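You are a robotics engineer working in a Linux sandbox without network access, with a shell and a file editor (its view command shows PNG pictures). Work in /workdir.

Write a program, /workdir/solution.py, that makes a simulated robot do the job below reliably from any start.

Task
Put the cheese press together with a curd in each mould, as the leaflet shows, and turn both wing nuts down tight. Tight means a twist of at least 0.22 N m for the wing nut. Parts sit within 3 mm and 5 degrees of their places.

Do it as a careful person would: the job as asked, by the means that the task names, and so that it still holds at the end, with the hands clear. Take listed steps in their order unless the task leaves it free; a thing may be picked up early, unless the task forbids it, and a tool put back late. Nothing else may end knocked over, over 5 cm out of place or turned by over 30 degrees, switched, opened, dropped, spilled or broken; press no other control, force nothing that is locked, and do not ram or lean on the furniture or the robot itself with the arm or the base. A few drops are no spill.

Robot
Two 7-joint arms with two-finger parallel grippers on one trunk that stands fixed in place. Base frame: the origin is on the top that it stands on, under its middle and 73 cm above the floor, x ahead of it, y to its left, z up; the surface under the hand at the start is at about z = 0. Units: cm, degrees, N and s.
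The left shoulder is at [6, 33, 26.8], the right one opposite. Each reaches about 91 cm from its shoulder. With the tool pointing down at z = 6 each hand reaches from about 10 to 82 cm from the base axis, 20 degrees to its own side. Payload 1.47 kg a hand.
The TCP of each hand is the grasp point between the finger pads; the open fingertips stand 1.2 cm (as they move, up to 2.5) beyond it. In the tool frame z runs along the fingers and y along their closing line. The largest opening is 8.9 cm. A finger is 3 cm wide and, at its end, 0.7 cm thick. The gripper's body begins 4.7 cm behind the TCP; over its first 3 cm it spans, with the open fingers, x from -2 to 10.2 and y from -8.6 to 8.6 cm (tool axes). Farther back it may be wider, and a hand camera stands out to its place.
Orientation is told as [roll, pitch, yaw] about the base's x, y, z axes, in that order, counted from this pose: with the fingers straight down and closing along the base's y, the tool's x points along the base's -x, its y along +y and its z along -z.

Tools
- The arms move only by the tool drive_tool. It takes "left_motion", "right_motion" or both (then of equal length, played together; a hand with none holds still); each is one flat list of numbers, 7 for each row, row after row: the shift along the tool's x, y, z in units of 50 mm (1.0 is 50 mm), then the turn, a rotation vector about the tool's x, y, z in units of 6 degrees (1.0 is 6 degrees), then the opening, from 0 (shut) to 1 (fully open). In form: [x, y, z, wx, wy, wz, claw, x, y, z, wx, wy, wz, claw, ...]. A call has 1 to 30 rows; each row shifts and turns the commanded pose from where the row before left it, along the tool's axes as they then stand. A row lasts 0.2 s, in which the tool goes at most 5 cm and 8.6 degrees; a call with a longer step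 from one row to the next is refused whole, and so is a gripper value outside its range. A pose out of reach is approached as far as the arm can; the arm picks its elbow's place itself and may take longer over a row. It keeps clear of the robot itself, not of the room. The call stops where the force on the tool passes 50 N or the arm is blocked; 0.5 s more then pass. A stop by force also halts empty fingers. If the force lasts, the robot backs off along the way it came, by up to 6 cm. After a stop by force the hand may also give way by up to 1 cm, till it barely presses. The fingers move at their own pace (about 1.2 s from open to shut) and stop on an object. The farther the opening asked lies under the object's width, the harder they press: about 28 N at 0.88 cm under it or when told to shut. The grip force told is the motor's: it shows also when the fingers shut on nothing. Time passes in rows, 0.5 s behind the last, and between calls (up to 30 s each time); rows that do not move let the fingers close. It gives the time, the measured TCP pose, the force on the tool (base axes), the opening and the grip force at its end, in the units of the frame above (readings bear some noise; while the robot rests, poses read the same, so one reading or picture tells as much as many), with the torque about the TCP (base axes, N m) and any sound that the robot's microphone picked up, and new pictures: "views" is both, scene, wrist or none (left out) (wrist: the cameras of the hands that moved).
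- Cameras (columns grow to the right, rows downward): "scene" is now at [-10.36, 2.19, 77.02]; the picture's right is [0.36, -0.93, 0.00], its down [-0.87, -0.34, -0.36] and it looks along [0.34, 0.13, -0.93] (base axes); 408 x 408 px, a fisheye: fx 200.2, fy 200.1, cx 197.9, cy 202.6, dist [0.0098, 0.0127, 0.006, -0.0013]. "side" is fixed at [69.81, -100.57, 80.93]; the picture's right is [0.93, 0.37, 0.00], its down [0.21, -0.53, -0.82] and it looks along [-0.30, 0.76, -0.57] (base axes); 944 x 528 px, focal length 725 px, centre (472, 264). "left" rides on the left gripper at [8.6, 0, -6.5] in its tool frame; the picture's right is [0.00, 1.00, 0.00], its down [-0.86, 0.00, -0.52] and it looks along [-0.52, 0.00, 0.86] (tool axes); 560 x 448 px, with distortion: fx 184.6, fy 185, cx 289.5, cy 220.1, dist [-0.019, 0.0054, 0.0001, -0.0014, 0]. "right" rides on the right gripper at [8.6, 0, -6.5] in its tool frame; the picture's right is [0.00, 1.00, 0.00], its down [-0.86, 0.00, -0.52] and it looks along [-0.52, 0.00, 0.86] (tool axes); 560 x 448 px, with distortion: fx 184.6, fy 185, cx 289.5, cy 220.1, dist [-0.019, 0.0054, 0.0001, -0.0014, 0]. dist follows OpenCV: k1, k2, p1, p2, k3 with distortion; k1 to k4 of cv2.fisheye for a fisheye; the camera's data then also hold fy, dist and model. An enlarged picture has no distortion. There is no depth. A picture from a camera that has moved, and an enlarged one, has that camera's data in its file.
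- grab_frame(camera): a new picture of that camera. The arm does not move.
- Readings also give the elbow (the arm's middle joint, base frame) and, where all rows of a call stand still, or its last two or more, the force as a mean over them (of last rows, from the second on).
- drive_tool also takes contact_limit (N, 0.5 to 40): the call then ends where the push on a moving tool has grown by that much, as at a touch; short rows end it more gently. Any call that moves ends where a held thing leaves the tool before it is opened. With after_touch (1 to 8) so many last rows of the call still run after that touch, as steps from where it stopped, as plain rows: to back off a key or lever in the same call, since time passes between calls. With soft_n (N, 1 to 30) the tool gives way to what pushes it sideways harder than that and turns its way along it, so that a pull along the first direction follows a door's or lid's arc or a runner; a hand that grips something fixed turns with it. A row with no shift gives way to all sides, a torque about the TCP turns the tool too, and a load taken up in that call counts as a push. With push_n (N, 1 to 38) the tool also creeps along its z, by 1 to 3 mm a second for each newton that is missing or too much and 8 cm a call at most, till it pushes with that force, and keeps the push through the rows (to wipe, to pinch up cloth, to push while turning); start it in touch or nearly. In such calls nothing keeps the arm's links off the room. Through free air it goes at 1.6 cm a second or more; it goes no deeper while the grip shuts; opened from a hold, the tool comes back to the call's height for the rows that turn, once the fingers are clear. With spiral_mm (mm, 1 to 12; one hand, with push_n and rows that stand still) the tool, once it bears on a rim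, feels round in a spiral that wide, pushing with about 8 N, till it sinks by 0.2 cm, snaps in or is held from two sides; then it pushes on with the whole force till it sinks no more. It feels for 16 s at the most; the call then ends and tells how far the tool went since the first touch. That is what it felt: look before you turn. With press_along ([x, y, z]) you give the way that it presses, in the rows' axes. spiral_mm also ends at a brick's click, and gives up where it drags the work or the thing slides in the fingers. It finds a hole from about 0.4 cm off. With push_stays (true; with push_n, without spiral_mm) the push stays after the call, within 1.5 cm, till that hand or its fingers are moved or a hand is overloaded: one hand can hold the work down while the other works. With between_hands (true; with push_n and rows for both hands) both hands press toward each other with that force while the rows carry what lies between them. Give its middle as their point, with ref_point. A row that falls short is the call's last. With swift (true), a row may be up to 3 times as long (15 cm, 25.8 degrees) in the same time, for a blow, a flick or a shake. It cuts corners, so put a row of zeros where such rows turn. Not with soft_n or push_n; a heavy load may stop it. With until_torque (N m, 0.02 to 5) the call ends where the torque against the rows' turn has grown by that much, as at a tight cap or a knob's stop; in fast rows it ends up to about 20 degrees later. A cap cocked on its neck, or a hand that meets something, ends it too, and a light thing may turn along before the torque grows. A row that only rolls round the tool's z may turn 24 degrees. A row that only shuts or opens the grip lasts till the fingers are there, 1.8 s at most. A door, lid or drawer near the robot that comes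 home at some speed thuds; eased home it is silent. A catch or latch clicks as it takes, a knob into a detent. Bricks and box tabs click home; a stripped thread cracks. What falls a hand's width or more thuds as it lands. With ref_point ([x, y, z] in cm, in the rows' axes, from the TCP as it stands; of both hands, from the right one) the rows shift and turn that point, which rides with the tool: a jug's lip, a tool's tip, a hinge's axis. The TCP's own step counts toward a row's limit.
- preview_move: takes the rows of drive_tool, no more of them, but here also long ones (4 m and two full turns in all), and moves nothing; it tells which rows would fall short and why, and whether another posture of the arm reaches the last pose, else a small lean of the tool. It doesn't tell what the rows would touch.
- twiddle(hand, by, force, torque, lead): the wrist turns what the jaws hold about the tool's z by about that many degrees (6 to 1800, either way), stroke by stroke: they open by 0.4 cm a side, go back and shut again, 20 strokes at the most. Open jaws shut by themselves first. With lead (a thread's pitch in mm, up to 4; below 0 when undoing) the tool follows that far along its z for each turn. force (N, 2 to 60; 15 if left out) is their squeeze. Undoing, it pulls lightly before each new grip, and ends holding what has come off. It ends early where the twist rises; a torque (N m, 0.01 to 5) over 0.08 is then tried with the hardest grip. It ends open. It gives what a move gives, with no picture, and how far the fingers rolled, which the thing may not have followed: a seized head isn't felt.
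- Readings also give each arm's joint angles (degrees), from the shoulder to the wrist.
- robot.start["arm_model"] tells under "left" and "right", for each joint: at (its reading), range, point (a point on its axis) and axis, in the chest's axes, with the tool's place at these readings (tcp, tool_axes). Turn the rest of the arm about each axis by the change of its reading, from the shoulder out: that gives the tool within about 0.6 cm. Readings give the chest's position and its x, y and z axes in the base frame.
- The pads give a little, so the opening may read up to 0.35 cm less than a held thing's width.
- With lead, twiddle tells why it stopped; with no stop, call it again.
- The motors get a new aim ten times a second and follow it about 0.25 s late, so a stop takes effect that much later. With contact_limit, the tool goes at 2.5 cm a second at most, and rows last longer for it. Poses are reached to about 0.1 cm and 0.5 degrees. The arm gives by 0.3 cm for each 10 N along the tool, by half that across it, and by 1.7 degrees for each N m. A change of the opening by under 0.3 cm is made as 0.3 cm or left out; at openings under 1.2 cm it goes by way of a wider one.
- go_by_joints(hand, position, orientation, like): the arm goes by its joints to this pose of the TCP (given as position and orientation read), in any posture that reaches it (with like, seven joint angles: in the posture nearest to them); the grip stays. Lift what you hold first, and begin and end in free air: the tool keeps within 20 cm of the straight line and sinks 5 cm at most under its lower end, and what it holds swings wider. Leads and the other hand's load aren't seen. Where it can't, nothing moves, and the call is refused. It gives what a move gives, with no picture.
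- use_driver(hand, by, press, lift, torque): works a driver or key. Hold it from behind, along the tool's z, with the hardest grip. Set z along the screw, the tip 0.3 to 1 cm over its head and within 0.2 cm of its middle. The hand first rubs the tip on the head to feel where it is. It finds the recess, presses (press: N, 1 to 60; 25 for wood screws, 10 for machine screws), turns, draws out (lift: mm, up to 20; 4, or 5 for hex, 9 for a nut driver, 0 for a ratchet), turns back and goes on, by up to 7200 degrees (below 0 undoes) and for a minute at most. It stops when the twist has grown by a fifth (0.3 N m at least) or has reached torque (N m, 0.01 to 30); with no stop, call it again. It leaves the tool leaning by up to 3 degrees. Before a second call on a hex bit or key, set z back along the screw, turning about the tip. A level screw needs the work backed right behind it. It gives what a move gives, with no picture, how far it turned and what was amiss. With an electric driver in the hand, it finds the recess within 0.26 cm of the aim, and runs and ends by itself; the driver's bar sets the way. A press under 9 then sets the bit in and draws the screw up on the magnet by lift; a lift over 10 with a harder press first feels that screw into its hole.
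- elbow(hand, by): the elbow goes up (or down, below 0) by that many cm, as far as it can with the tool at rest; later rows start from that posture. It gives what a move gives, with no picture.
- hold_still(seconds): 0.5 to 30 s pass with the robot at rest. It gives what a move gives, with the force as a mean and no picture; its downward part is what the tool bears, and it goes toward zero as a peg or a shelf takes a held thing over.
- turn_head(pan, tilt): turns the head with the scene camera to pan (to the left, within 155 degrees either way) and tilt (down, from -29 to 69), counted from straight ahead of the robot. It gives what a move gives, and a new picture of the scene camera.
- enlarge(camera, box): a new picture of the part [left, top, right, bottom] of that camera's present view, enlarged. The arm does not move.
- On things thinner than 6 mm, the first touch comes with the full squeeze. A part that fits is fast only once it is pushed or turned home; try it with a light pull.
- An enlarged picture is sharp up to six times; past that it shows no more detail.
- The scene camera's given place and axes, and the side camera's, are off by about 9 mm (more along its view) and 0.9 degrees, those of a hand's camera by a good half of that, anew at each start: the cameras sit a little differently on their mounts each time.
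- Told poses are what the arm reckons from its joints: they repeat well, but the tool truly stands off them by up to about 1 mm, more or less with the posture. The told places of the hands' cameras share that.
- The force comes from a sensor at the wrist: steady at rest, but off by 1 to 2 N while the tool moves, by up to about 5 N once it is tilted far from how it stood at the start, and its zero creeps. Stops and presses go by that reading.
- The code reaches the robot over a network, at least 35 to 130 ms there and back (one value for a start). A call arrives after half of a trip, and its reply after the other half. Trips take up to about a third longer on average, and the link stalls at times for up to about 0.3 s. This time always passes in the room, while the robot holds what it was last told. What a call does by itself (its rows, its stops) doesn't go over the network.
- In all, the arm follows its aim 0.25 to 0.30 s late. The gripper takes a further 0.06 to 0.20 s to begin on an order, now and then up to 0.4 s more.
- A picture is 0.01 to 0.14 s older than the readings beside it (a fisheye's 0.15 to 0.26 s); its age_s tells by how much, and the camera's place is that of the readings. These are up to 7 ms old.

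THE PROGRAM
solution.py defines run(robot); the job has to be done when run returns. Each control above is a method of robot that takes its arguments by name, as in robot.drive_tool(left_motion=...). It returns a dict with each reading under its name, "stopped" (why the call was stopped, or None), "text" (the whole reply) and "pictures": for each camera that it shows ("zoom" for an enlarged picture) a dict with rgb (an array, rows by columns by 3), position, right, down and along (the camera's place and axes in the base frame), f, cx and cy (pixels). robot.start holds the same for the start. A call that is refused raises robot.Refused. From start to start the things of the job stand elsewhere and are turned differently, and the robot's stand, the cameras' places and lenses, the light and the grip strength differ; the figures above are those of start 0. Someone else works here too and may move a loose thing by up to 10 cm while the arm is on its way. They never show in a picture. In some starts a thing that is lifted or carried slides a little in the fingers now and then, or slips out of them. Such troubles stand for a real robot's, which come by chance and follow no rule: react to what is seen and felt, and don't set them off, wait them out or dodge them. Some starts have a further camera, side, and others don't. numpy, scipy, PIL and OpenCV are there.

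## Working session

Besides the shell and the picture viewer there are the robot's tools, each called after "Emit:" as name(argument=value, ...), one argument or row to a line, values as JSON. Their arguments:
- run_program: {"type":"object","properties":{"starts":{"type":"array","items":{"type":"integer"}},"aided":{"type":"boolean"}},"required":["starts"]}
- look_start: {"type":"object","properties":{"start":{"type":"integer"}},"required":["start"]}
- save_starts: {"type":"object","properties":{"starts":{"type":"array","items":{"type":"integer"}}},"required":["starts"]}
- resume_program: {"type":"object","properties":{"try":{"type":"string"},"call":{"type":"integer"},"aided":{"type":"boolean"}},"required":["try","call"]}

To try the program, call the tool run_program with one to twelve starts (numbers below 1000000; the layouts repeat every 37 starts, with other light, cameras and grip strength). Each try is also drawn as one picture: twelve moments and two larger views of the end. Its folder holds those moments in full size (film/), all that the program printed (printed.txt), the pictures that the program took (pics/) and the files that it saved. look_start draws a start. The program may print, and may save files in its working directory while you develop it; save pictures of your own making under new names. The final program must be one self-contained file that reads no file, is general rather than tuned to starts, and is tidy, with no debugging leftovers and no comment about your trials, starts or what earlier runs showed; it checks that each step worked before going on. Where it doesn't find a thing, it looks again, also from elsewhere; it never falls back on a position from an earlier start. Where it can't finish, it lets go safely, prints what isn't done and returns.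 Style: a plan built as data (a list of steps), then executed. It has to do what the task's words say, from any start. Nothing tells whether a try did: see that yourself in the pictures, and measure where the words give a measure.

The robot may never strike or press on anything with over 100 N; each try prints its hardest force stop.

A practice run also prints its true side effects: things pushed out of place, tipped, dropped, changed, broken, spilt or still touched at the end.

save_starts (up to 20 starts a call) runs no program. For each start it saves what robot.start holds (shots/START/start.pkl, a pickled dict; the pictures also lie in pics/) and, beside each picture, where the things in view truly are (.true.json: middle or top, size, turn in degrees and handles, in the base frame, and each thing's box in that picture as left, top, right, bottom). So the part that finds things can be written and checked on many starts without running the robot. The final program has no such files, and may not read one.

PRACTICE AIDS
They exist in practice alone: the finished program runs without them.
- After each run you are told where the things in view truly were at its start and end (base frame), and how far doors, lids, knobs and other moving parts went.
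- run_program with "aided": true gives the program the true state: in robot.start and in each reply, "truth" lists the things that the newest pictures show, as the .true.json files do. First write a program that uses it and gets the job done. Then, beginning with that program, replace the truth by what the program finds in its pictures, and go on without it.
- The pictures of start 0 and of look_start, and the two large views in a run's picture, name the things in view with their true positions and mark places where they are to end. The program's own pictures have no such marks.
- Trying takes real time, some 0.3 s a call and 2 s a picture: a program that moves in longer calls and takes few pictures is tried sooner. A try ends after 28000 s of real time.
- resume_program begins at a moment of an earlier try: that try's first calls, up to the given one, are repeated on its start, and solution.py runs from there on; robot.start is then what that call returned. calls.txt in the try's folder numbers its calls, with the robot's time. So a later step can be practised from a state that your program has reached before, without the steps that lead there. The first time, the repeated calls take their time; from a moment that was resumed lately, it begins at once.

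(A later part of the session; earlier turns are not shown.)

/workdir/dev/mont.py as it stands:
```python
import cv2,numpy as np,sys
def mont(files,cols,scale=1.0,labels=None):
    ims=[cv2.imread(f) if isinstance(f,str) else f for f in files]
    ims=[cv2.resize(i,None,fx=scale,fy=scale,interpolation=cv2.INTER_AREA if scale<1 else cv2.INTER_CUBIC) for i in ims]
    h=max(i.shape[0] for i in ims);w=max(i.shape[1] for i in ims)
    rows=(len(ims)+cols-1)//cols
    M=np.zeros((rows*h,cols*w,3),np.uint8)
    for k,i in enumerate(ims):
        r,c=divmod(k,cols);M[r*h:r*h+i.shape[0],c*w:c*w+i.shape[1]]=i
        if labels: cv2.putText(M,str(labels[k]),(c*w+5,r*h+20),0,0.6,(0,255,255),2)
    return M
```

```bash
cd /workdir; cat src/e_arm.py src/f_grasp.py
```

```text
# ---------------------------------------------------------------- arms

class Trouble(Exception):
    """Something did not go as planned; the step may be tried again."""


class Lost(Trouble):
    """A thing has to be looked for, first near the place where it was last known."""

    def __init__(self, message, thing):
        super().__init__(message)
        self.kind, self.place = thing.kind, thing.middle


class Link:
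    """The robot, and its newest readings."""

    def __init__(self, robot):
        self.robot, self.reply = robot, robot.start

    def call(self, control, **arguments):
        self.reply = getattr(self.robot, control)(**arguments)
        return self.reply["stopped"]


class Arm:
    """One arm with its gripper and camera.

    Its moves are laid out in coordinates of its own: distance and bearing from the shoulder, height,
    the tool's swing from the vertical (two numbers) and the wrist's twist.
    """

    TWIST_LIMIT = 155

    def __init__(self, link, name):
        self.link, self.name = link, name
        self.side = 1 if name == "left" else -1
        self.shoulder = np.array([6, 33 * self.side, 26.8])
        self.correction = np.eye(4)
        self.lens = link.robot.start["pictures"][name]
        self.bias = View(self.lens, self.correction, self.side).tool[:3, 3] - self.read("position")
        self.aim, self.claw = self.pose, FULL_OPENING
        self.rest = self.frame(np.array([32, 55 * self.side, 38, 0, 0, 35 * self.side]))

    def read(self, what):
        return np.array(self.link.reply[f"{self.name}_{what}"], float)

    @property
    def pose(self):
        axes = Rotation.from_euler("xyz", self.read("orientation"), degrees=True).as_matrix() @ DOWN
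        return pose(self.read("position") + self.bias, axes)

    def coordinates(self, frame):
        away = frame[:2, 3] - self.shoulder[:2]
        tilt = swing(Z, -frame[:3, 2])
        twist = wrap(heading(turn(-tilt) @ frame[:3, 0]) - heading(away))
        return np.array([np.hypot(*away), heading(away), frame[2, 3], tilt[0], tilt[1], twist])

    def frame(self, coordinates):
        distance, bearing, height, *tilt, twist = coordinates
        place = self.shoulder * [1, 1, 0] + turn(Z * bearing) @ X * distance + Z * height
        return pose(place, turn([*tilt, 0]) @ turn(Z * (bearing + twist + 180)) @ DOWN)

    def between(self, start, end, step, turn_step=8.0):
        """The poses that lead from one pose to another; a long way bends round the shoulder."""
        first, last = self.coordinates(start), self.coordinates(end)
        if abs(first[5]) > self.TWIST_LIMIT + 10:
            wrist = self.side * self.read("joint angles")[6]
            first[5] = wrist + wrap(first[5] - wrist)
        if abs(last[5]) > self.TWIST_LIMIT + 10:
            last[5] = first[5] + wrap(last[5] - first[5])
        straight = np.linalg.norm(end[:3, 3] - start[:3, 3]) < 12

        def sample(count):
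            shares = np.arange(count + 1) / count
            frames = np.array([self.frame(first + share * (last - first)) for share in shares])
            if straight:
                frames[:, :3, 3] = start[:3, 3] + np.outer(shares, end[:3, 3] - start[:3, 3])
            return frames

        shifts, turns = np.linalg.norm(differences(sample(10)).reshape(-1, 2, 3), axis=2).max(0)
        return list(sample(int(np.ceil(10.3 * max(shifts / step, turns / turn_step, 0.01))))[1:])

    def path(self, way, step, turn_step=8.0, pause=1):
        frames = [self.aim]
        for target in way:
            if not np.allclose(target, frames[-1], atol=1e-4):
                frames += [frames[-1]] * pause * (len(frames) > 1) + self.between(frames[-1], target, step, turn_step)
        return frames

    def rows(self, frames, claw):
        steps = differences(np.array(frames)) / [5, 5, 5, 6, 6, 6]
        return {f"{self.name}_motion": np.c_[steps, np.full(len(steps), claw / FULL_OPENING)].ravel().tolist()}

    def follow(self, frames, **options):
        """Drives along poses that begin with the present aim. Returns whether a touch asked for ended it."""
        for first in range(0, len(frames) - 1, 30):
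            piece = frames[first:first + 31]
            stopped = self.link.call("drive_tool", **self.rows(piece, self.claw), **options)
            miss = differences(np.array([piece[-1], self.pose]))[0]
            short = np.linalg.norm(miss[:3]) > 1.5 or np.linalg.norm(miss[3:]) > 6
            self.aim = self.pose if stopped or short or "push_n" in options else piece[-1]
            if stopped and options and "left the tool" not in stopped:
                return True
            if stopped or short and "push_n" not in options:
                raise Trouble(f"the {self.name} hand did not get there: {stopped or 'it fell short'}")
        return False

    def move(self, *way, step=4.5, **options):
        return self.follow(self.path(way, step), **options)

    def grip(self, opening):
        self.claw = min(max(opening, 0), FULL_OPENING)
        for _ in range(2):
            with contextlib.suppress(Trouble):
                return self.follow([self.aim] * 2)

    def untangle(self):
        """Goes to rest by the joints, in the arm's natural posture."""
        angles = Rotation.from_matrix(self.rest[:3, :3] @ DOWN).as_euler("xyz", degrees=True)
        self.link.call("go_by_joints", hand=self.name, position=self.rest[:3, 3].tolist(), orientation=angles.tolist(),
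                       like=[-55, -35, 0, 125, 0, 90, 35])
        self.aim = self.pose

    def may_reach(self, frame):
        """A quick test that rules out poses beyond this arm, and those that would stretch it straight."""
        along = frame[:3, 2]
        flange = frame[:3, 3] - 24.7 * along - self.shoulder
        outward = unit(flange * [1, 1, 0])
        wrist = flange - 7.6 * unit(outward - along * (outward @ along))
        distance, bearing, *_, twist = self.coordinates(frame)
        return (abs(twist) <= self.TWIST_LIMIT and np.hypot(*flange[:2]) > 17 and np.linalg.norm(wrist) < 62.5
                and distance > 8 and abs(bearing) < 125)

    def reaches(self, *way):
        if not all(map(self.may_reach, way)):
            return False
        for coarseness in (1, 2, 4, 8):
            frames = self.path(way, 8 * coarseness, 20 * coarseness, pause=0)
            if len(frames) <= 31:
                break
        try:
            return len(frames) < 2 or "fall short" not in self.link.robot.preview_move(**self.rows(frames, self.claw))["text"]
        except self.link.robot.Refused:
            return False

    def viewpoint(self, target, bearing, down, distance, above=15):
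        """The tool pose that has the camera look at a target, which then shows above the picture's middle."""
        axes = turn(Z * bearing) @ turn(Y * (down - 58.9 - above)) @ DOWN
        eye = target - distance * turn(Z * bearing) @ turn(Y * down) @ X
        return pose(eye - axes @ CAMERA[:3, 3], axes)

    def picture(self, points):
        """An enlarged picture that takes in these points, as far as the camera does."""
        local = carry(inverse(self.pose @ CAMERA @ self.correction), points)
        pixels = local[:, :2] / np.maximum(local[:, 2:], 0.5) * self.lens["f"] + [self.lens["cx"], self.lens["cy"]]
        limit = np.array(self.lens["rgb"].shape[1::-1])
        low, high = np.clip(pixels.min(0), 0, limit), np.clip(pixels.max(0), 0, limit)
        half = limit * np.clip(((high - low) / limit).max() / 2, 1 / 12, 0.49)
        middle = np.clip((low + high) / 2, half, limit - half)
        reply = self.link.robot.enlarge(camera=self.name, box=np.r_[middle - half, middle + half].tolist())
        view = View(reply["pictures"]["zoom"], self.correction, self.side)
        view.hand = [(hand_model(round(float(self.read("opening")), 1))[0], view.tool, 0.12)]
        return view


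# ---------------------------------------------------------------- choosing a grasp

STANDOFF = 9.0          # how far behind a grasp the hand stops to look
HOVER = 3.2             # how far above its place a held part is lined up
RELEASE_SLACK = 0.45    # how far each finger opens to let go


def raised(frame, height):
    return pose(Z * height) @ frame


def backed(frame, distance):
    return frame @ pose(-Z * distance)


class Bench:
    """What is known to be on the table."""

    def __init__(self, mat):
        self.mat = Thing(MAT, mat)
        self.fixtures = [Thing(LEAFLET, mat), *(Thing(COLUMN, pose((x, y, 0))) for x, y in ((0, 0), (6, 33), (6, -33)))]
        self.things = []

    def loose(self, kind):
        return [thing for thing in self.things if thing.kind is kind and not thing.placed]

    def besides(self, *left_out):
        return [thing for thing in self.things + self.fixtures if thing not in left_out]

    def gap(self, points, room, obstacles):
        """The smallest gap, up to 2 cm, between points that need some room and the obstacles."""
        room = np.broadcast_to(room, points.shape[:-1]).ravel()
        points = points.reshape(-1, 3)
        near_low, near_high = points - room[:, None] - 2, points + room[:, None] + 2
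        lowest, highest, smallest = near_low.min(0), near_high.max(0), 2.0
        for thing in obstacles:
            corners = carry(thing.pose, thing.kind.shape.corners)
            low, high = corners.min(0), corners.max(0)
            if (lowest < high).all() and (highest > low).all():
                near = ((near_low < high) & (near_high > low)).all(1)
                smallest = min(smallest, (thing.distance(points[near]) - room[near]).min(initial=2))
        return smallest

    def hand_gap(self, frames, opening, obstacles):
        """The same for the hand in some poses; below zero also if it would touch the mat or the table."""
        _, points, room = hand_model(round(opening, 1))
        points = np.array([carry(frame, points) for frame in frames])
        if (points[0, :, 2] - room - floor_under(self.mat, points[0])).min() < 0.07:
            return -1.0
        return self.gap(points, room, obstacles)

    def free_spots(self, thing, near):
        """Upright poses on the mat with room all round, the ones nearest a place first."""
        shape, others = thing.kind.shape, self.besides(thing)
        spots = []
        for x, y in itertools.product(np.arange(-38, 39, 2.0), np.arange(-12, 13, 2.0)):
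            spot = self.mat.pose @ pose((x, y, MAT_TOP))
            outline = carry(spot, shape.probes[1])
            around = spot[:3, 3] + circle(5, 0.5)
            if floor_under(self.mat, np.r_[outline, around]).all() and self.gap(np.r_[outline, around], 0, others) > 1:
                open_air = min(other.distance(spot[None, :3, 3] + Z)[0] for other in others)
                spots.append((np.linalg.norm(spot[:3, 3] - near) - 3 * min(open_air, 12), spot))
        chosen = []
        for _, spot in sorted(spots, key=lambda entry: entry[0]):
            if all(np.linalg.norm(spot[:3, 3] - other[:3, 3]) > 7 for other in chosen):
                chosen.append(spot)
        return chosen[:3]


@dataclass
class Goal:
    """Where a part is to go."""
    pose: np.ndarray
    rise: float = 6.0       # it comes down from this far above
    drop: float = 0.6       # it may be let go this far above
    lean: float = 62.0      # the hand may lean this far
    any_turn: bool = False


@dataclass
class Grasp:
    cost: float
    arm: Arm
    thing: Thing
    pinch: Pinch
    hold: np.ndarray        # the part's pose in the tool frame
    opening: float
    taken: np.ndarray       # the turn onto itself by which the part's pose is counted when it is taken...
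    put: np.ndarray         # ... and the turn of the goal by which it is put down
    drop: float


@functools.cache
def holds(kind):
    """The ways to hold a part, cheapest first: (cost, pinch, the tool's pose in the part's frame)."""
    found = []
    for rank, pinch in enumerate(kind.pinches):
        for pitch in {sign * pitch for pitch in pinch.pitches for sign in (-1, 1)}:
            asides = (0, -0.95, 0.95) if 30 < abs(pitch) < 90 else (0,)
            for (order, depth), about, aside in itertools.product(enumerate(pinch.depths), (0, 180)[:2 - kind.round], asides):
                tool = (pose(pinch.middle) @ spin(pinch.frame) @ spin(Z * about) @ spin(Y * pitch)
                        @ pose(axes=DOWN) @ pose((aside, 0, depth - fingertip(pinch.width))))
                found.append((2 * rank + 0.06 * abs(pitch) + 0.6 * order + 0.5 * abs(aside), pinch, tool))
    return sorted(found, key=lambda entry: entry[0])


def symmetries(kind, frame):
    """The turns of a part onto itself that are worth trying, if it stands so."""
    level = heading(frame[2, :2]) if kind.round and lean(frame) > 2 else 0
    any_way = kind.round and lean(frame) < 60
    turns = [spin(Z * (level + angle)) for angle in range(0, 360, 15 if any_way else 180)]
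    if kind.flips and lean(frame) > 45:
        over = pose(kind.shape.middle) @ spin(X * 180) @ pose(-kind.shape.middle)
        turns += [one @ over for one in turns]
    return turns


def posture_cost(arm, tool):
    distance, *_, tilt_x, tilt_y, twist = arm.coordinates(tool)
    return 0.03 * np.hypot(tilt_x, tilt_y) + 0.6 * (twist / 150) ** 4 + 0.03 * max(0, distance - 45)


def ways_to_take(bench, arms, thing, pinch, tool):
    """For each arm, the ways in which it can close on a part with this hold: (cost, symmetry, opening)."""
    ways, others = {arm: [] for arm in arms}, bench.besides(thing)
    for symmetry in symmetries(thing.kind, thing.pose):
        at = thing.pose @ symmetry @ tool
        able = [arm for arm in arms if lean(at) > 118 and arm.may_reach(at) and arm.may_reach(backed(at, STANDOFF))]
        if not able or bench.hand_gap([at], pinch.width, others) < 0.05:
            continue
        for slack in (0.9, 0.5):
            opening = min(pinch.width + 2 * slack, FULL_OPENING)
            approach = [backed(at, distance) for distance in (0, 1.2, 3, 6, STANDOFF)]
            gap = bench.hand_gap(approach, opening, others)
            if gap > 0.15 and bench.hand_gap(approach[:2], opening, [thing]) > 0.1:
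                # Cloths and other clutter lie beside the mat, so the hand keeps to it where it can.
                off_mat = max(0, MAT.shape.distance(carry(inverse(bench.mat.pose), backed(at, 2)[:3, 3]) * [1, 1, 0]))
                cost = 2 * max(0, 1.2 - gap) + 0.9 - slack + 2 * abs(at[2, 1]) + 0.4 * off_mat
                for arm in able:
                    ways[arm].append((cost + posture_cost(arm, at), symmetry, opening))
                break
    return ways


def ways_to_put(bench, arms, thing, pinch, tool, goal):
    """For each arm, the ways in which it can leave a part at a goal: (cost, symmetry, drop)."""
    ways, others = {arm: [] for arm in arms}, bench.besides(thing)
    opening = min(pinch.width + 2 * RELEASE_SLACK, FULL_OPENING)
    turns = [spin(Z * angle) for angle in range(0, 360, 15)] if goal.any_turn else symmetries(thing.kind, goal.pose)
    for symmetry in turns:
        at = goal.pose @ symmetry @ tool
        able = [arm for arm in arms if lean(at) > 180 - goal.lean and arm.may_reach(at) and arm.may_reach(raised(at, goal.rise))]
        if not able or bench.hand_gap([raised(at, goal.drop)], opening, others) < 0.12:
            continue
        drop = next((drop for drop in np.r_[np.arange(0, goal.drop, 0.15), goal.drop]
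                     if all(bench.hand_gap([raised(at, drop)], width, others) > 0.12 for width in (pinch.width, opening))), None)
        if drop is not None:
            gap = bench.hand_gap([raised(at, drop + up) for up in (1.2, 3, 5, 7.5, 10, 13)], opening, others)
            for arm in able if gap > 0.2 else ():
                ways[arm].append((posture_cost(arm, at) + 2 * max(0, 1.2 - gap) + 0.4 * drop, symmetry, drop))
    return ways


def on_its_side(kind, spot, bearing):
    """A part laid on a spot, with its top toward a bearing."""
    frame = pose(spot[:3, 3], turn(Z * (bearing + 90)) @ turn(X * 90)) @ pose(-kind.shape.middle)
    return raised(frame, spot[2, 3] - carry(frame, kind.shape.corners)[:, 2].min())


def grasps(bench, arms, thing, goal):
    """Grasps that bring a thing to a goal without a collision, cheapest first."""
    found = []
    for base_cost, pinch, tool in holds(thing.kind):
        found.sort(key=lambda grasp: grasp.cost)
        while found and found[0].cost < base_cost + 2.5:
            yield found.pop(0)
        takes = ways_to_take(bench, arms, thing, pinch, tool)
        able = [arm for arm in arms if takes[arm]]
        puts = ways_to_put(bench, able, thing, pinch, tool, goal) if able else {}
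        for arm in able:
            pairs = []
            for (take_cost, taken, opening), (put_cost, put, drop) in itertools.product(takes[arm], puts[arm]):
                twist = wrap(heading((thing.pose @ taken)[:3, 1]) - heading((goal.pose @ put)[:3, 1]))
                pairs.append(Grasp(base_cost + take_cost + put_cost + abs(twist) / 400, arm, thing, pinch,
                                   inverse(tool), opening, taken, put, drop))
            found += sorted(pairs, key=lambda grasp: grasp.cost)[:12:4]
    yield from sorted(found, key=lambda grasp: grasp.cost)
```

```bash
cd /workdir; cat src/g_work.py src/h_plan.py
```

```text
# ---------------------------------------------------------------- the work

@dataclass(frozen=True)
class Place:
    """Put a part on another one. x and z are its seat in that one's frame; it first meets something entry above."""
    name: str
    kind: Kind
    onto: str
    x: float
    z: float
    entry: float


def levelled(frame, height):
    return pose((*frame[:2, 3], height), turn(Z * heading(frame[:3, 0])))


def sits(step, seat, frame):
    """Whether a part in this pose is down in its seat."""
    offset = np.abs(carry(inverse(seat), frame[:3, 3])[:2]).max()
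    askew = 0 if step.kind.round or step.kind is NUT else abs(wrap(2 * heading(seat[:3, :3].T @ frame[:3, 0])) / 2)
    corners = step.kind.shape.corners
    height = np.abs((carry(frame, corners) - carry(seat, corners))[:, 2]).max()
    return max(0.8 * offset, height) < min(0.55, 0.6 * step.entry) and max(lean(frame), askew) < 7


class Worker:
    def __init__(self, robot):
        self.link = Link(robot)
        self.arms = [Arm(self.link, name) for name in ("left", "right")]
        self.bench = None
        self.built = {}
        self.held = None

    # ------------------------------------------------------------ getting about

    def travel(self, arm, end):
        """Goes up, across at the lowest height that clears everything, and down."""
        other = self.arms[arm is self.arms[0]]
        if arm.aim is not end and not np.allclose(end, arm.rest):
            self.park(other)
        _, points, room = hand_model(round(arm.claw, 1))
        obstacles = [Thing(IDLE_HAND, pose(other.aim[:3, 3])), *self.bench.besides()]
        if self.held:
            shape = self.held.thing.kind.shape
            load = carry(self.held.hold, np.r_[shape.corners, shape.points])
            points, room = np.r_[points, load], np.r_[room, np.full(len(load), 0.3)]
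            obstacles.remove(self.held.thing)
        far = np.linalg.norm(end[:2, 3] - arm.aim[:2, 3]) > 12
        for height in np.arange(min(arm.aim[2, 3], end[2, 3]), 48, 2.0):
            up, over = (raised(frame, max(0, height - frame[2, 3])) for frame in (arm.aim, end))
            swept = np.array([carry(frame, points) for frame in [up, *arm.between(up, over, 3, 10)]])
            if (not far or swept[..., 2].min() > 9) and self.bench.gap(swept, room, obstacles) > 1.5:
                if not arm.reaches(up, over, end):
                    break
                arm.move(up, over, end)
                return
        raise Trouble(f"the {arm.name} hand has no free way")

    def park(self, arm):
        if np.linalg.norm(arm.aim[:3, 3] - arm.rest[:3, 3]) > 3:
            arm.claw = FULL_OPENING
            try:
                self.travel(arm, arm.rest)
            except Trouble:
                arm.untangle()
            if abs(arm.read("joint angles")[2]) > 35:
                arm.untangle()

    def nearest_arm(self, place):
        return min(self.arms, key=lambda arm: np.linalg.norm(place - arm.shoulder))

    # ------------------------------------------------------------ looking

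    def look_round(self, arm, target, twists, distance=42):
        """Pictures of a place from several sides."""
        views, arm.claw = [], FULL_OPENING
        for number, twist in enumerate(twists):
            bearing = heading(target - arm.shoulder) + 180 + twist * arm.side
            for down in (52, 62, 72, 85)[2 * (number % 2):]:
                station = arm.viewpoint(target, bearing, down, distance)
                try:
                    if arm.may_reach(station):
                        self.travel(arm, station)
                        views.append(arm.picture(carry(station @ CAMERA, [(-0.76, -1, 1), (0.76, 0.18, 1)])))
                        break
                except Trouble:
                    continue
        return views

    def find_the_mat(self):
        for arm in self.arms:
            arm.move(raised(arm.aim, max(0, 34 - arm.aim[2, 3])))
        for arm in self.arms:
            arm.untangle()
        views = []
        for arm, x, y in [(arm, x, y) for x, y in ((35, 15), (25, 45), (45, 0)) for arm in self.arms]:
            station = arm.viewpoint(np.array([x, y * arm.side, 0]), 180, 85, 55, above=20)
            if arm.reaches(station):
                arm.move(station)
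                views.append(arm.picture(carry(station @ CAMERA, [(-1.5, -1.2, 1), (1.5, 0.2, 1)])))
                mat = find_mat(views)
                if mat is not None and arm is self.arms[0]:
                    return mat
                arm.move(arm.rest)
                if mat is not None:
                    return mat
        raise Trouble("the mat is not to be seen")

    def survey(self):
        """Looks over the whole table: each arm at its own end of the mat and at the middle."""
        views = []
        for arm in self.arms:
            middle = self.bench.mat.pose[:3, 3] + [-2, 0, 2]
            end = middle + self.bench.mat.pose[:3, 0] * 29 * arm.side
            views += self.look_round(arm, end, (-140, -70, 0, 70, 140)) + self.look_round(arm, middle, (140, 50, -50, -140))
        return views

    def get_bearings(self):
        """Finds the mat, the base and the parts, and learns how the cameras sit."""
        self.bench = bench = Bench(self.find_the_mat())
        bench.things = [Thing(Kind("unknown", Shape([slab(50, 25, 20)])), bench.mat.pose)]
        views = self.survey()
        bench.things = []
        own = {arm: [view for view in views if view.side == arm.side] for arm in self.arms}
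        for arm in self.arms:
            arm.correction = calibrate(own[arm])
            for view in own[arm]:
                view.correct(arm.correction)
        self.update(views, bench.mat.pose[:3, 3], (22, 22), (BASE,))
        if not bench.things:
            raise Trouble("the base is not to be seen")
        base = bench.things[0]
        # Seen from above, a camera's height on its mount stays in doubt. The base, flat on the mat, settles it.
        for arm in self.arms:
            seen = fit_edges(BASE.shape, base.pose, own[arm], play=(1, 1, 1, 0.05, 0.05, 2)).pose
            note("level", arm.name, seen[:3, 3], arm.correction[:3, 3])  # dev
            arm.correction = inverse(CAMERA) @ pose(Z * np.clip(seen[2, 3] - MAT_TOP, -0.6, 0.6)) @ CAMERA @ arm.correction
            for view in own[arm]:
                view.correct(arm.correction)
        base.pose = fit_edges(BASE.shape, pose((*base.pose[:2, 3], MAT_TOP), turn(Z * heading(base.pose[:3, 0]))), views,
                              play=(1, 1, 0.001, 0.001, 0.001, 2)).pose
        base.placed, self.built["base"] = True, base
        bench.mat.pose[:] = fit_edges(MAT.shape, bench.mat.pose, views, as_obstacles([base]),
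                                      play=(2, 2, 0.001, 0.001, 0.001, 2), reach=2).pose
        self.update(views, bench.mat.pose[:3, 3] - 4 * X, (30, 57))

    def update(self, views, middle, half, kinds=PARTS, top=10):
        """Checks the things in a region against new pictures, and searches it for the missing ones."""
        bench = self.bench
        for thing in [thing for thing in bench.things if thing.kind is not BASE]:
            if (np.abs(thing.middle - middle)[:2] < half).all() and len(best_views(views, thing.middle)) > 1:
                fit = examine(thing.kind, thing.pose, views, bench.besides(thing), reach=0.4)
                note("  recheck", thing.kind.name, thing.placed, fit.support, fit.colour, fit.count)  # dev
                if fit.count > 40 and fit.trust < (0.25 if thing.placed else 0.5):
                    self.forget(thing)
                elif fit.trust > 0.5 and not thing.placed:
                    thing.pose = tidy(thing.kind, fit.pose, bench.mat)
        missing = {kind: kind.count - sum(thing.kind is kind for thing in bench.things) for kind in kinds}
        missing = {kind: count for kind, count in missing.items() if count > 0}
        if missing and views:
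            hull = Hull(views, [*(middle[:2] - half), 0.2], [*(middle[:2] + half), top],
                        {kind.colour for kind in missing}, bench.besides())
            for kind, count in missing.items():
                bench.things += detect(kind, count, hull, views, bench.mat, bench.besides())
        note("things", [(t.kind.name, t.middle.round(1).tolist(), round(lean(t.pose))) for t in bench.things if not t.placed])  # dev

    def forget(self, thing):
        self.bench.things = [other for other in self.bench.things if other is not thing]
        self.built = {name: other for name, other in self.built.items() if other is not thing}

    def search(self, place, kind):
        """Looks round a place for a thing that is not where it was, and failing that everywhere."""
        def complete():
            return sum(thing.kind is kind for thing in self.bench.things) == kind.count

        target = np.array([*place[:2], 3])
        self.update(self.look_round(self.nearest_arm(target), target, (-130, -45, 45, 130)), target, (24, 24), top=24)
        if not complete():
            self.update(self.survey(), self.bench.mat.pose[:3, 3] - 4 * X, (38, 64), top=14)

    def close_look(self, arm, *things, margin=1.5):
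        """A picture of some (shape, pose) pairs."""
        corners = np.vstack([carry(frame, shape.corners) for shape, frame in things])
        return arm.picture(np.vstack([corners + margin * axis for axis in (X, Y, -X, -Y)]))

    def refit(self, thing, view, play, reach=0.4):
        fit = examine(thing.kind, thing.pose, [view], self.bench.besides(thing), play=play, reach=reach)
        note("refit", thing.kind.name, differences(np.array([thing.pose, fit.pose]))[0], fit.support, fit.colour, fit.count)  # dev
        SHOW(view, thing.kind, fit.pose)  # dev
        return fit

    # ------------------------------------------------------------ taking and putting

    def choose(self, things, goal):
        """The best grasp for any of these things that an arm can carry through, or None."""
        streams = [grasps(self.bench, self.arms, thing, goal) for thing in things]
        for grasp in itertools.islice(heapq.merge(*streams, key=lambda grasp: grasp.cost), 14):
            take = grasp.thing.pose @ grasp.taken @ inverse(grasp.hold)
            put = goal.pose @ grasp.put @ inverse(grasp.hold)
            self.park(self.arms[grasp.arm is self.arms[0]])
            if grasp.arm.reaches(backed(take, STANDOFF), take, raised(take, 12), raised(put, goal.rise), put):
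                note("grasp", grasp.arm.name, grasp.thing.kind.name, grasp.cost, grasp.arm.coordinates(take), grasp.arm.coordinates(put), grasp.hold[:3, 3], grasp.opening, grasp.drop)  # dev
                return grasp
        return None

    def take(self, grasp):
        arm, thing, width = grasp.arm, grasp.thing, grasp.pinch.width
        planned = thing.pose @ grasp.taken @ inverse(grasp.hold)
        arm.claw = FULL_OPENING
        self.travel(arm, backed(planned, STANDOFF))
        sway = 0.01 if lean(thing.pose) < 0.01 else 2
        fit = self.refit(thing, self.close_look(arm, (thing.kind.shape, thing.pose)), (0.5, 0.5, 0.05, sway, sway, 3), 0.6)
        if fit.close_trust < 0.5:
            self.forget(thing)
            raise Lost(f"the {thing.kind.name} is no longer where it was", thing)
        thing.pose = tidy(thing.kind, fit.pose, self.bench.mat)
        tool = thing.pose @ grasp.taken @ inverse(grasp.hold)
        if np.linalg.norm(tool[:3, 3] - planned[:3, 3]) > 0.7:
            raise Trouble(f"the {thing.kind.name} has shifted")
        arm.claw = grasp.opening
        arm.move(backed(tool, STANDOFF - 2), backed(tool, 6), step=0.8)
        touched = arm.move(tool, step=0.5, contact_limit=7)
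        if touched and np.linalg.norm(arm.aim[:3, 3] - tool[:3, 3]) > 0.35:
            arm.move(backed(arm.aim, STANDOFF), step=2)
            raise Lost(f"the fingers met something beside the {thing.kind.name}", thing)
        arm.grip(width - grasp.pinch.squeeze)
        note("gripped", touched, arm.read("opening"), arm.read("finger_force"), arm.read("force"), arm.read("moment"))  # dev
        if not self.holding(grasp):
            arm.grip(grasp.opening)
            arm.move(backed(arm.aim, STANDOFF), step=2)
            raise Lost(f"the fingers missed the {thing.kind.name}", thing)
        self.held = grasp
        arm.move(raised(arm.aim, 1.5), step=0.6)
        arm.move(raised(arm.aim, 4), step=2)
        self.check_hold(self.close_look(arm, (thing.kind.shape, arm.pose @ grasp.hold)))

    def holding(self, grasp):
        """Whether the fingers press on something of the right width."""
        opening, pinch = grasp.arm.read("opening"), grasp.pinch
        return max(0.12, pinch.width - 0.95) < opening < pinch.width + 0.5 and grasp.arm.read("finger_force") > 1

    def check_hold(self, view):
        """Measures how the part sits between the fingers now."""
        grasp = self.held
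        kind, tool = grasp.thing.kind, view.tool
        kind = replace(kind, shape=kind.squeezed or kind.shape)
        pinch = pose(tool[:3, :3].T @ (carry(tool @ grasp.hold, grasp.pinch.middle) - tool[:3, 3]))
        sag = 4 * np.sign(carry(grasp.hold, kind.shape.middle)[1] - pinch[1, 3]) * (abs(grasp.pinch.middle[1]) > 1)
        slips = [(0, 0), (0.4, 0), (0, 10), (0, -10), (0.9, 0), (0.4, 22), (0.4, -22), (0, 40), (0, -40)]
        best, to_beat = None, 0.45
        for (slide, angle), droop in itertools.product(slips, {0, sag}):
            guess = tool @ pose(Z * slide) @ pinch @ spin((droop, angle, 0)) @ inverse(pinch) @ grasp.hold
            fit = examine(kind, guess, [view], self.bench.besides(grasp.thing), axes=tool[:3, :3],
                          play=(0.2, 0.1, 0.1, 0.7 + abs(sag), 3, 1), reach=0.4)
            note("hold", slide, droop, angle, differences(np.array([pinch, inverse(tool) @ fit.pose @ inverse(grasp.hold) @ pinch]))[0], fit.support, fit.colour, fit.count, grasp.arm.read("opening"), grasp.arm.read("finger_force"))  # dev
            if fit.close_trust > to_beat:
                best, to_beat = fit.pose, fit.close_trust + 0.06
            if to_beat > 0.7:
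                break
        SHOW(view, kind, tool @ grasp.hold if best is None else best)  # dev
        if best is None or not self.holding(grasp):
            raise Trouble(f"the {kind.name} is not as it should be between the fingers")
        grasp.hold = inverse(tool) @ best

    def let_go(self, arm):
        """Opens the fingers and rises clear of the part."""
        grasp, self.held = self.held, None
        arm.grip(grasp.pinch.width + 2 * RELEASE_SLACK)
        arm.move(raised(arm.aim, 3), step=1)
        arm.move(raised(arm.aim, 6), step=3)

    def lower(self, arm, end, entry, firm):
        """Goes straight down to a pose, slowly where the part enters and where it lands. Returns what is left."""
        height = arm.aim[2, 3] - end[2, 3]
        frames = [arm.aim]
        while height > -0.3 * firm + 1e-6:
            gentle = -0.5 < height - entry < 0.8 or height < 0.8
            height = max(height - (0.18 if gentle else 0.5), -0.3 * firm)
            frames.append(raised(end, height))
        touched = arm.follow(frames, contact_limit=6)
        left = arm.pose[2, 3] - end[2, 3]
        note("lower", touched, left, arm.read("force"), arm.read("moment"))  # dev
        return left

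    def feel_in(self, arm):
        """Feels round in a spiral until the part sinks into its place."""
        self.link.call("drive_tool", **arm.rows([arm.aim] * 3, arm.claw), push_n=3, spiral_mm=4,
                       press_along=(-arm.aim[2, :3]).tolist())
        note("spiral", arm.pose[:3, 3] - arm.aim[:3, 3], self.link.reply["stopped"])  # dev
        arm.aim = arm.pose

    def seat(self, step):
        return self.built[step.onto].pose @ pose((step.x, 0, step.z))

    def measure_place(self, step, view, play):
        """Corrects the pose of what a part is to go onto, as this arm sees it from here."""
        parent = self.built[step.onto]
        fit = self.refit(parent, view, (play, play, 0.04, 0.01, 0.01, 0.3))
        if fit.count > 40 and fit.support < 0.35:
            raise Lost(f"the place for {step.name} is not as it should be", parent)
        if fit.support > 0.55:
            parent.pose = levelled(fit.pose, parent.pose[2, 3])

    def sight(self, step, grasp):
        """Measures a part's place with the hand still empty, for the part will hide it."""
        arm, seat = grasp.arm, self.seat(step)
        arm.claw = FULL_OPENING
        with contextlib.suppress(Trouble):
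            self.travel(arm, raised(seat @ grasp.put @ inverse(grasp.hold), step.entry + (12 if step.x == 0 else 4)))
            self.measure_place(step, self.close_look(arm, (step.kind.shape, raised(seat, step.entry - 2)), margin=3), 0.3)

    def line_up(self, step):
        """Brings the held part over its place, measuring both in one picture. Returns the tool's pose there."""
        grasp = self.held
        arm, shape = grasp.arm, step.kind.shape

        def tool():
            return self.seat(step) @ grasp.put @ inverse(grasp.hold)

        self.travel(arm, raised(tool(), step.entry + HOVER))
        for _ in range(3):
            mouth = raised(self.seat(step), step.entry - 2)
            view = self.close_look(arm, (shape, arm.pose @ grasp.hold), (shape, mouth), margin=2.5)
            self.check_hold(view)
            grasp.thing.pose = view.tool @ grasp.hold
            self.measure_place(step, view, 0.15)
            hover = raised(tool(), step.entry + HOVER)
            miss = differences(np.array([hover, view.tool]))[0]
            if np.linalg.norm(miss[:3]) < 0.3 and np.linalg.norm(miss[3:]) < 2:
                break
            arm.move(hover, step=0.5)
        arm.move(raised(tool(), step.entry + 1.2), step=0.8)
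        return tool()

    def insert(self, step):
        grasp = self.held
        arm = grasp.arm
        for _ in range(3):
            end = raised(self.line_up(step), grasp.drop)
            entry = step.entry - grasp.drop
            left = self.lower(arm, end, entry, grasp.drop == 0)
            for _ in range(2):
                if left > 0.3:
                    self.feel_in(arm)
                    left = self.lower(arm, pose((*arm.aim[:2, 3], end[2, 3]), arm.aim[:3, :3]), entry, grasp.drop == 0)
            if left <= 0.3:
                return
            arm.move(raised(arm.aim, entry + 2 - left), step=1.5)
        raise Trouble(f"{step.name} does not go into its place")

    def waypoints(self, things, seat):
        """(thing, goal) pairs that would make a thing easier to take: upright on a free spot, or else
        laid there so that it can be stood up."""
        spots = [(thing, spot) for thing in things for spot in self.bench.free_spots(thing, (2 * seat[:3, 3] + thing.middle) / 3)]
        yield from ((thing, Goal(spot, any_turn=True)) for thing, spot in spots)
        for thing, spot in spots:
            for aside, arm in itertools.product((0, 45, -45, 90, -90), self.arms):
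                laid, present = on_its_side(thing.kind, spot, heading(arm.shoulder - spot[:3, 3]) + aside), thing.pose
                thing.pose = laid
                can_stand = next(grasps(self.bench, [arm], thing, Goal(spot, any_turn=True)), None)
                thing.pose = present
                if can_stand and thing.kind.shape.reach < 6:
                    yield thing, Goal(laid, drop=0.3)

    def rearrange(self, things, seat):
        """Moves one of these things, which no hand can bring to its seat as it is, to where one can."""
        for thing, goal in self.waypoints(things, seat):
            grasp = self.choose([thing], goal)
            if grasp:
                self.take(grasp)
                self.put_down(goal.pose @ grasp.put, grasp.drop)
                return thing
        raise Trouble(f"no hand can take a {things[0].kind.name}")

    def put_down(self, spot, drop):
        grasp = self.held
        arm, thing = grasp.arm, grasp.thing
        self.travel(arm, raised(spot @ inverse(grasp.hold), 4))
        with contextlib.suppress(Trouble):
            self.check_hold(self.close_look(arm, (thing.kind.shape, arm.pose @ grasp.hold)))
        end = raised(spot @ inverse(grasp.hold), drop)
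        arm.move(raised(end, 3), step=1)
        self.lower(arm, end, 0, drop == 0)
        thing.pose = spot
        self.let_go(arm)

    def confirm(self, step, arm, thing):
        """Looks whether a part sits in its place, and if so counts the step as done."""
        seat = thing.pose
        view = self.close_look(arm, (step.kind.shape, seat))
        seated = self.refit(thing, view, (0.2, 0.2, 0.03, 0.1, 0.1, 2))
        free = self.refit(thing, view, (0.4, 0.4, 0.4, 4, 4, 3), 0.6)
        if max(seated.close_trust, free.close_trust) < 0.5:
            self.forget(thing)
            raise Lost(f"{step.name} is not to be seen in its place", thing)
        thing.pose = free.pose if free.support > seated.support + 0.08 else seated.pose
        if not sits(step, seat, thing.pose):
            raise Trouble(f"{step.name} does not sit in its place")
        thing.pose = levelled(thing.pose, seat[2, 3])
        thing.placed, self.built[step.name] = True, thing

    def place(self, step):
        seat = self.seat(step)
        for _ in range(3):
            things = self.bench.loose(step.kind)
            if not things:
                raise Lost(f"no {step.kind.name} is to be seen", Thing(step.kind, seat))
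            grasp = self.choose(things, Goal(seat, step.entry + HOVER, step.kind.drop))
            if grasp:
                break
            self.rearrange(things, seat)
        else:
            raise Trouble(f"no grasp brings a {step.kind.name} to its place")
        if step.onto == "base":
            self.sight(step, grasp)
        self.take(grasp)
        self.insert(step)
        grasp.thing.pose = self.seat(step) @ grasp.put
        self.let_go(grasp.arm)
        self.confirm(step, grasp.arm, grasp.thing)

    # ------------------------------------------------------------ recovering

    def unload(self):
        """Sets what is in the hand down on a free spot."""
        grasp = self.held
        arm, thing = grasp.arm, grasp.thing
        for spot in self.bench.free_spots(thing, arm.aim[:3, 3]):
            ways = ways_to_put(self.bench, [arm], thing, grasp.pinch, inverse(grasp.hold), Goal(spot, drop=0.9))[arm]
            for _, put, drop in sorted(ways, key=lambda way: way[0])[:2]:
                with contextlib.suppress(Trouble):
                    return self.put_down(spot @ put, drop)
                if not (self.held and self.holding(grasp)):
                    return
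        arm.move(raised(arm.aim, -arm.aim[2, 3]), step=0.5, contact_limit=6)
        thing.pose = arm.pose @ grasp.hold
        self.let_go(arm)

    def recover(self, trouble):
        """Empties the hand, and looks again where things may have changed."""
        self.link.call("hold_still", seconds=1.0)
        grasp = self.held
        if grasp and self.holding(grasp):
            self.unload()
        if self.held:
            grasp.thing.pose, self.held = grasp.arm.pose @ grasp.hold, None
            self.forget(grasp.thing)
            trouble = Lost(f"the {grasp.thing.kind.name} has fallen", grasp.thing)
            grasp.arm.move(raised(grasp.arm.aim, 6), step=2)
        if isinstance(trouble, Lost):
            self.search(trouble.place, trouble.kind)

    def adopt(self, steps):
        """Counts a step as done if a part that fell has come to rest in its place."""
        for step in steps:
            if step.name not in self.built and step.onto in self.built:
                seat = self.seat(step)
                for thing in self.bench.loose(step.kind):
                    if step.name not in self.built and sits(step, seat, thing.pose):
                        thing.pose = levelled(thing.pose, seat[2, 3])
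                        thing.placed, self.built[step.name] = True, thing


# ---------------------------------------------------------------- the plan

STEMS_TOP = RECESS_FLOOR + 2 * FLOOR + 4.2 + 7.2
NUT_SEAT = STEMS_TOP + 1.8 + 0.5


def on_rods(name, kind, x, z):
    return Place(name, kind, "base", x, z, ROD_TOP - z)


PLAN = [Place("the pan", PAN, "base", 0, RECESS_FLOOR, BASE_TOP - RECESS_FLOOR),
        Place("the mould holder", HOLDER, "the pan", 0, FLOOR, 2 - FLOOR),
        *(Place(f"mould {n}", MOULD, "the mould holder", x, 0, 1.0) for n, x in enumerate(MOULDS, 1)),
        *(Place(f"curd {n}", CURD, f"mould {n}", 0, FLOOR, 6.5 - FLOOR) for n in (1, 2, 3)),
        *(Place(f"plunger {n}", PLUNGER, f"mould {n}", 0, FLOOR + 4.2, 2.3 - FLOOR) for n in (1, 2, 3)),
        *(on_rods(f"spacer {n}", SPACER, x, BASE_TOP) for n, x in enumerate(RODS, 1)),
        on_rods("the guide bar", GUIDE_BAR, 0, BASE_TOP + 8),
        on_rods("the press bar", PRESS_BAR, 0, STEMS_TOP),
        *(on_rods(f"washer {n}", WASHER, x, STEMS_TOP + 1.8) for n, x in enumerate(RODS, 1))]
```

Emit:
resume_program(
  try="014_start0",
  call=409,
)

```text
start 0: the program ran to its end; ended at 650 s after 25 calls; force stops 0; side effects: none; picture: runs/016_start0/film.png
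truly, at the start (base frame, cm): blue whey pan middle [26.0, 34.5, 2.0], turned -90.0 degrees; mould holder middle [38.8, 34.5, 2.7], turned -90.0 degrees; cheese mould middle [15.6, -9.0, 3.3], turned 92.0 degrees; curd round middle [31.7, -17.9, 3.1], turned 167.0 degrees; wooden plunger middle [39.7, -20.2, 4.6], turned -93.0 degrees; cheese mould middle [24.3, -23.2, 4.3], turned -91.0 degrees; curd round middle [33.2, -26.5, 3.1], turned -90.0 degrees; wooden plunger middle [41.5, -26.5, 4.6], turned -90.0 degrees; cheese mould middle [20.6, -35.1, 4.3], turned -96.0 degrees; curd round middle [33.2, -35.0, 3.1], turned -90.0 degrees; wooden plunger middle [53.9, -33.9, 4.1], turned 77.0 degrees; pale guide bar middle [23.5, 4.0, 1.7], turned -90.0 degrees; dark press bar middle [48.6, -3.7, 1.9], turned 82.0 degrees; red spacer middle [50.4, 33.4, 5.0], turned -134.0 degrees; thick washer middle [48.0, 43.0, 2.1], turned -90.0 degrees; red spacer middle [48.0, 25.5, 5.0], turned -90.0 degrees
truly, at the end (base frame, cm): blue whey pan middle [35.4, 3.9, 4.1], turned -90.0 degrees; mould holder middle [35.3, 3.8, 5.2], turned -90.0 degrees; cheese mould middle [35.4, 3.8, 6.7], turned 97.0 degrees; wooden plunger middle [35.5, 3.8, 11.7], turned -91.0 degrees; cheese mould middle [35.3, -2.9, 6.7], turned -84.0 degrees; wooden plunger middle [35.4, -2.9, 11.7], turned -92.0 degrees; cheese mould middle [35.5, 10.4, 6.7], turned -84.0 degrees; wooden plunger middle [35.5, 10.4, 11.7], turned 75.0 degrees; pale guide bar middle [35.5, 3.9, 12.3], turned -90.0 degrees; dark press bar middle [35.6, 4.0, 16.2], turned 90.0 degrees; red spacer middle [35.5, -10.3, 7.6], turned -143.0 degrees; thick washer middle [35.5, 18.1, 17.3], turned -88.0 degrees; red spacer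 middle [35.6, 18.2, 7.6], turned -81.0 degrees; thick washer middle [35.6, -10.2, 17.3], turned -97.0 degrees; wing nut middle [34.0, -23.8, 2.2], turned 60.0 degrees; wing nut middle [46.9, -39.6, 1.7], turned 59.0 degrees
```

```bash
cd /workdir; bash dev/lg.sh 016_start0; ls runs/016_start0 runs/016_start0/*/ | head -60; cat dev/lg.sh dev/ovs.py dev/offs.py
```

```text
 0.0 #0 resume 0.10 17
 611.4 #409 [(array([ 48.21, -26.08, 1.86]), array([ 0.16, -0.99, 0.02]), array([0.99, 0.16, 0.01])), (array([ 45.68, -38.09, 1.86]), array([ 0.94, -0.35, 0.03]), array([0.35, 0.94, 0.01]))]
 617.6 #412 grasp right wing nut 7.84 [42.83 5.97 3.72 56.42 8.85 93.63] [ 28.71 21.11 3.52 -22.58 -22.68 114.03] [-0.21 0. 3.11] 6.40 0.45
 624.7 #415 refit wing nut [-0.3 -0.02 -0.12 -0.18 4.11 5.13] 0.70 0.97 98
 631.2 #418 gripped False 4.56 22.5 [-0.7 -1. 1.6] [ 0.09 0.01 -0.09]
 633.6 #421 hold 0 0 0 [-0.17 0.05 0.06 -0.93 0.7 1.2 ] 0.83 0.98 66 4.56 23.3
 638.9 #424 hold 0 0 0 [-0.02 0.03 0.01 -0.62 0.2 0.64] 0.91 0.97 67 4.56 22.8
 642.1 #426 lower False 0.01 [-0.7 0.2 -0.8] [-0.04 -0.12 0.02]
 645.8 #430 refit wing nut [ 0.15 0.18 -0. -0.66 0.01 14.53] 0.93 0.97 103
 645.8 #430 ===== n0
 645.8 #431 grasp right wing nut 2.69 [41.06 -7.67 3.71 -0.38 -1.81 76.99] [ 40.21 4.39 3.67 0. -0. -106.89] [ 0. -1.14 1.81] 4.08 0.00
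 650.3 #434 refit wing nut [ 0.61 -0.02 0.31 0.12 -4. 0.39] 0.21 0.29 74
 650.3 #434 Traceback (most recent call last):
 File "solution.py", line 1629, in run
 t=w.rearrange(ly,w.seat(st))
 File "solution.py", line 1451, in rearrange
 self.take(grasp)
 ~~~~~~~~~^^^^^^^
 File "solution.py", line 1296, in take
 raise Lost(f"the {thing.kind.name} is no longer where it was", thing)
<run_path>.Lost: the wing nut is no longer where it was

 650.3 #434 real 49.91
runs/016_start0:
calls.txt
film
film.png
out.txt
ov_0415.jpg
ov_0421.jpg
ov_0424.jpg
ov_0430.jpg
ov_0434.jpg
pics
printed.txt
solution.py
state_n0.pkl

runs/016_start0/film/:
00_611s.png
01_611s.png
02_611s.png
03_645s.png
04_645s.png
05_645s.png
06_645s.png
07_645s.png
08_645s.png
09_650s.png
10_650s.png
11_650s.png

runs/016_start0/pics/:
455_zoom.json
455_zoom.png
461_zoom.json
461_zoom.png
467_zoom.json
467_zoom.png
470_zoom.json
470_zoom.png
477_zoom.json
477_zoom.png
481_zoom.json
481_zoom.png
# lg.sh run [from-tag] : the log, short
grep -v "  detect\| things \|  stop stopped in row.*changed" /workdir/runs/$1/out.txt | sed -n "/${2:-.}/,\$p" | sed 's/  */ /g' | cut -c1-${3:-190}
import sys,glob,cv2;sys.path.insert(0,'/workdir/dev')
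from mont import mont
# usage: ovs.py cols scale run:call,call ...
cols=int(sys.argv[1]);sc=float(sys.argv[2]);F=[];L=[]
for a in sys.argv[3:]:
    r,c=a.split(':');fs=sorted(glob.glob(f'/workdir/runs/{r}/ov_*.jpg'))
    if '-' in c: lo,hi=map(int,c.split('-'));fs=[f for f in fs if lo<=int(f[-8:-4])<=hi]
    else: fs=[f for f in fs if int(f[-8:-4]) in map(int,c.split(','))]
    F+=fs;L+=[r[:3]+'_'+r.split('start')[-1]+' '+f[-8:-4] for f in fs]
cv2.imwrite('/tmp/m.jpg',mont(F,cols,sc,L),[1,88])
import sys,glob;sys.path.insert(0,'/workdir/dev')
exec(compile(open('/workdir/solution.py').read(),'solution.py','exec'))
def note(*a): print(*[f'{x:.2f}' if isinstance(x,(float,np.floating)) else x for x in a])
class R: pass
def load_state(path):
    s=int(path.split('start')[1].split('/')[0])%37
    r=R();r.start=pickle.load(open(f'/workdir/shots/{s}/start.pkl','rb'));w=restore(r,pickle.load(open(path,'rb')))
    for a in w.arms: a.reaches=lambda *way,a=a: all(map(a.may_reach,way))
    w.park=lambda a:None
    return w
```

View /workdir/runs/016_start0/film.png

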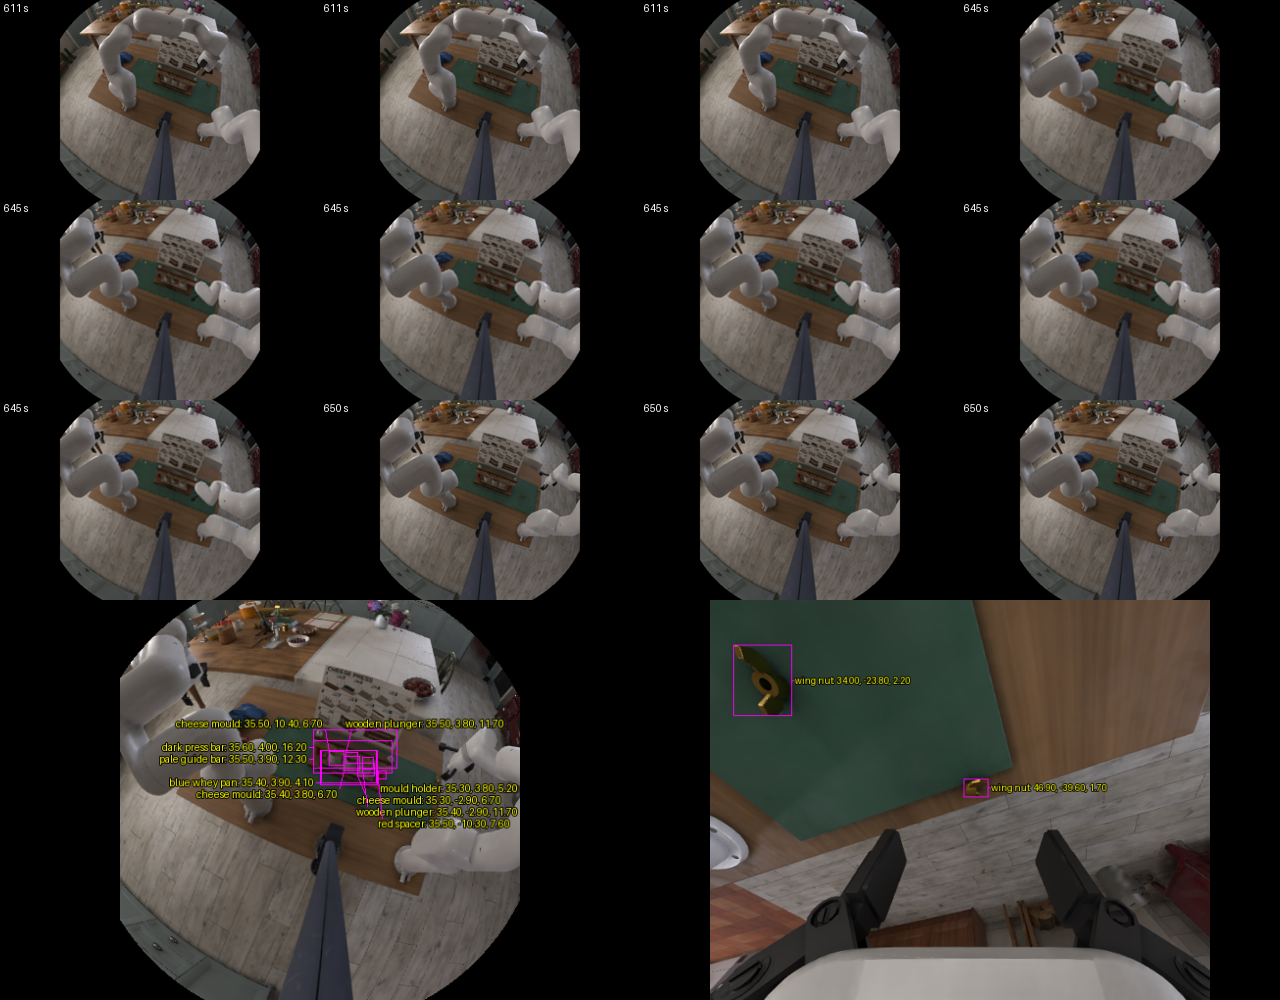

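```bash
cd /workdir; python3 dev/ovs.py 3 0.7 016_start0:400-440; tail -12 runs/016_start0/calls.txt | cut -c1-200
```

```text
423 638.9 s drive_tool
424 639.0 s enlarge
425 639.9 s drive_tool
426 642.1 s drive_tool
427 643.3 s drive_tool
428 644.7 s drive_tool
429 645.8 s drive_tool
430 645.9 s enlarge
431 646.9 s preview_move
432 646.9 s preview_move
433 650.3 s drive_tool
434 650.4 s enlarge
```

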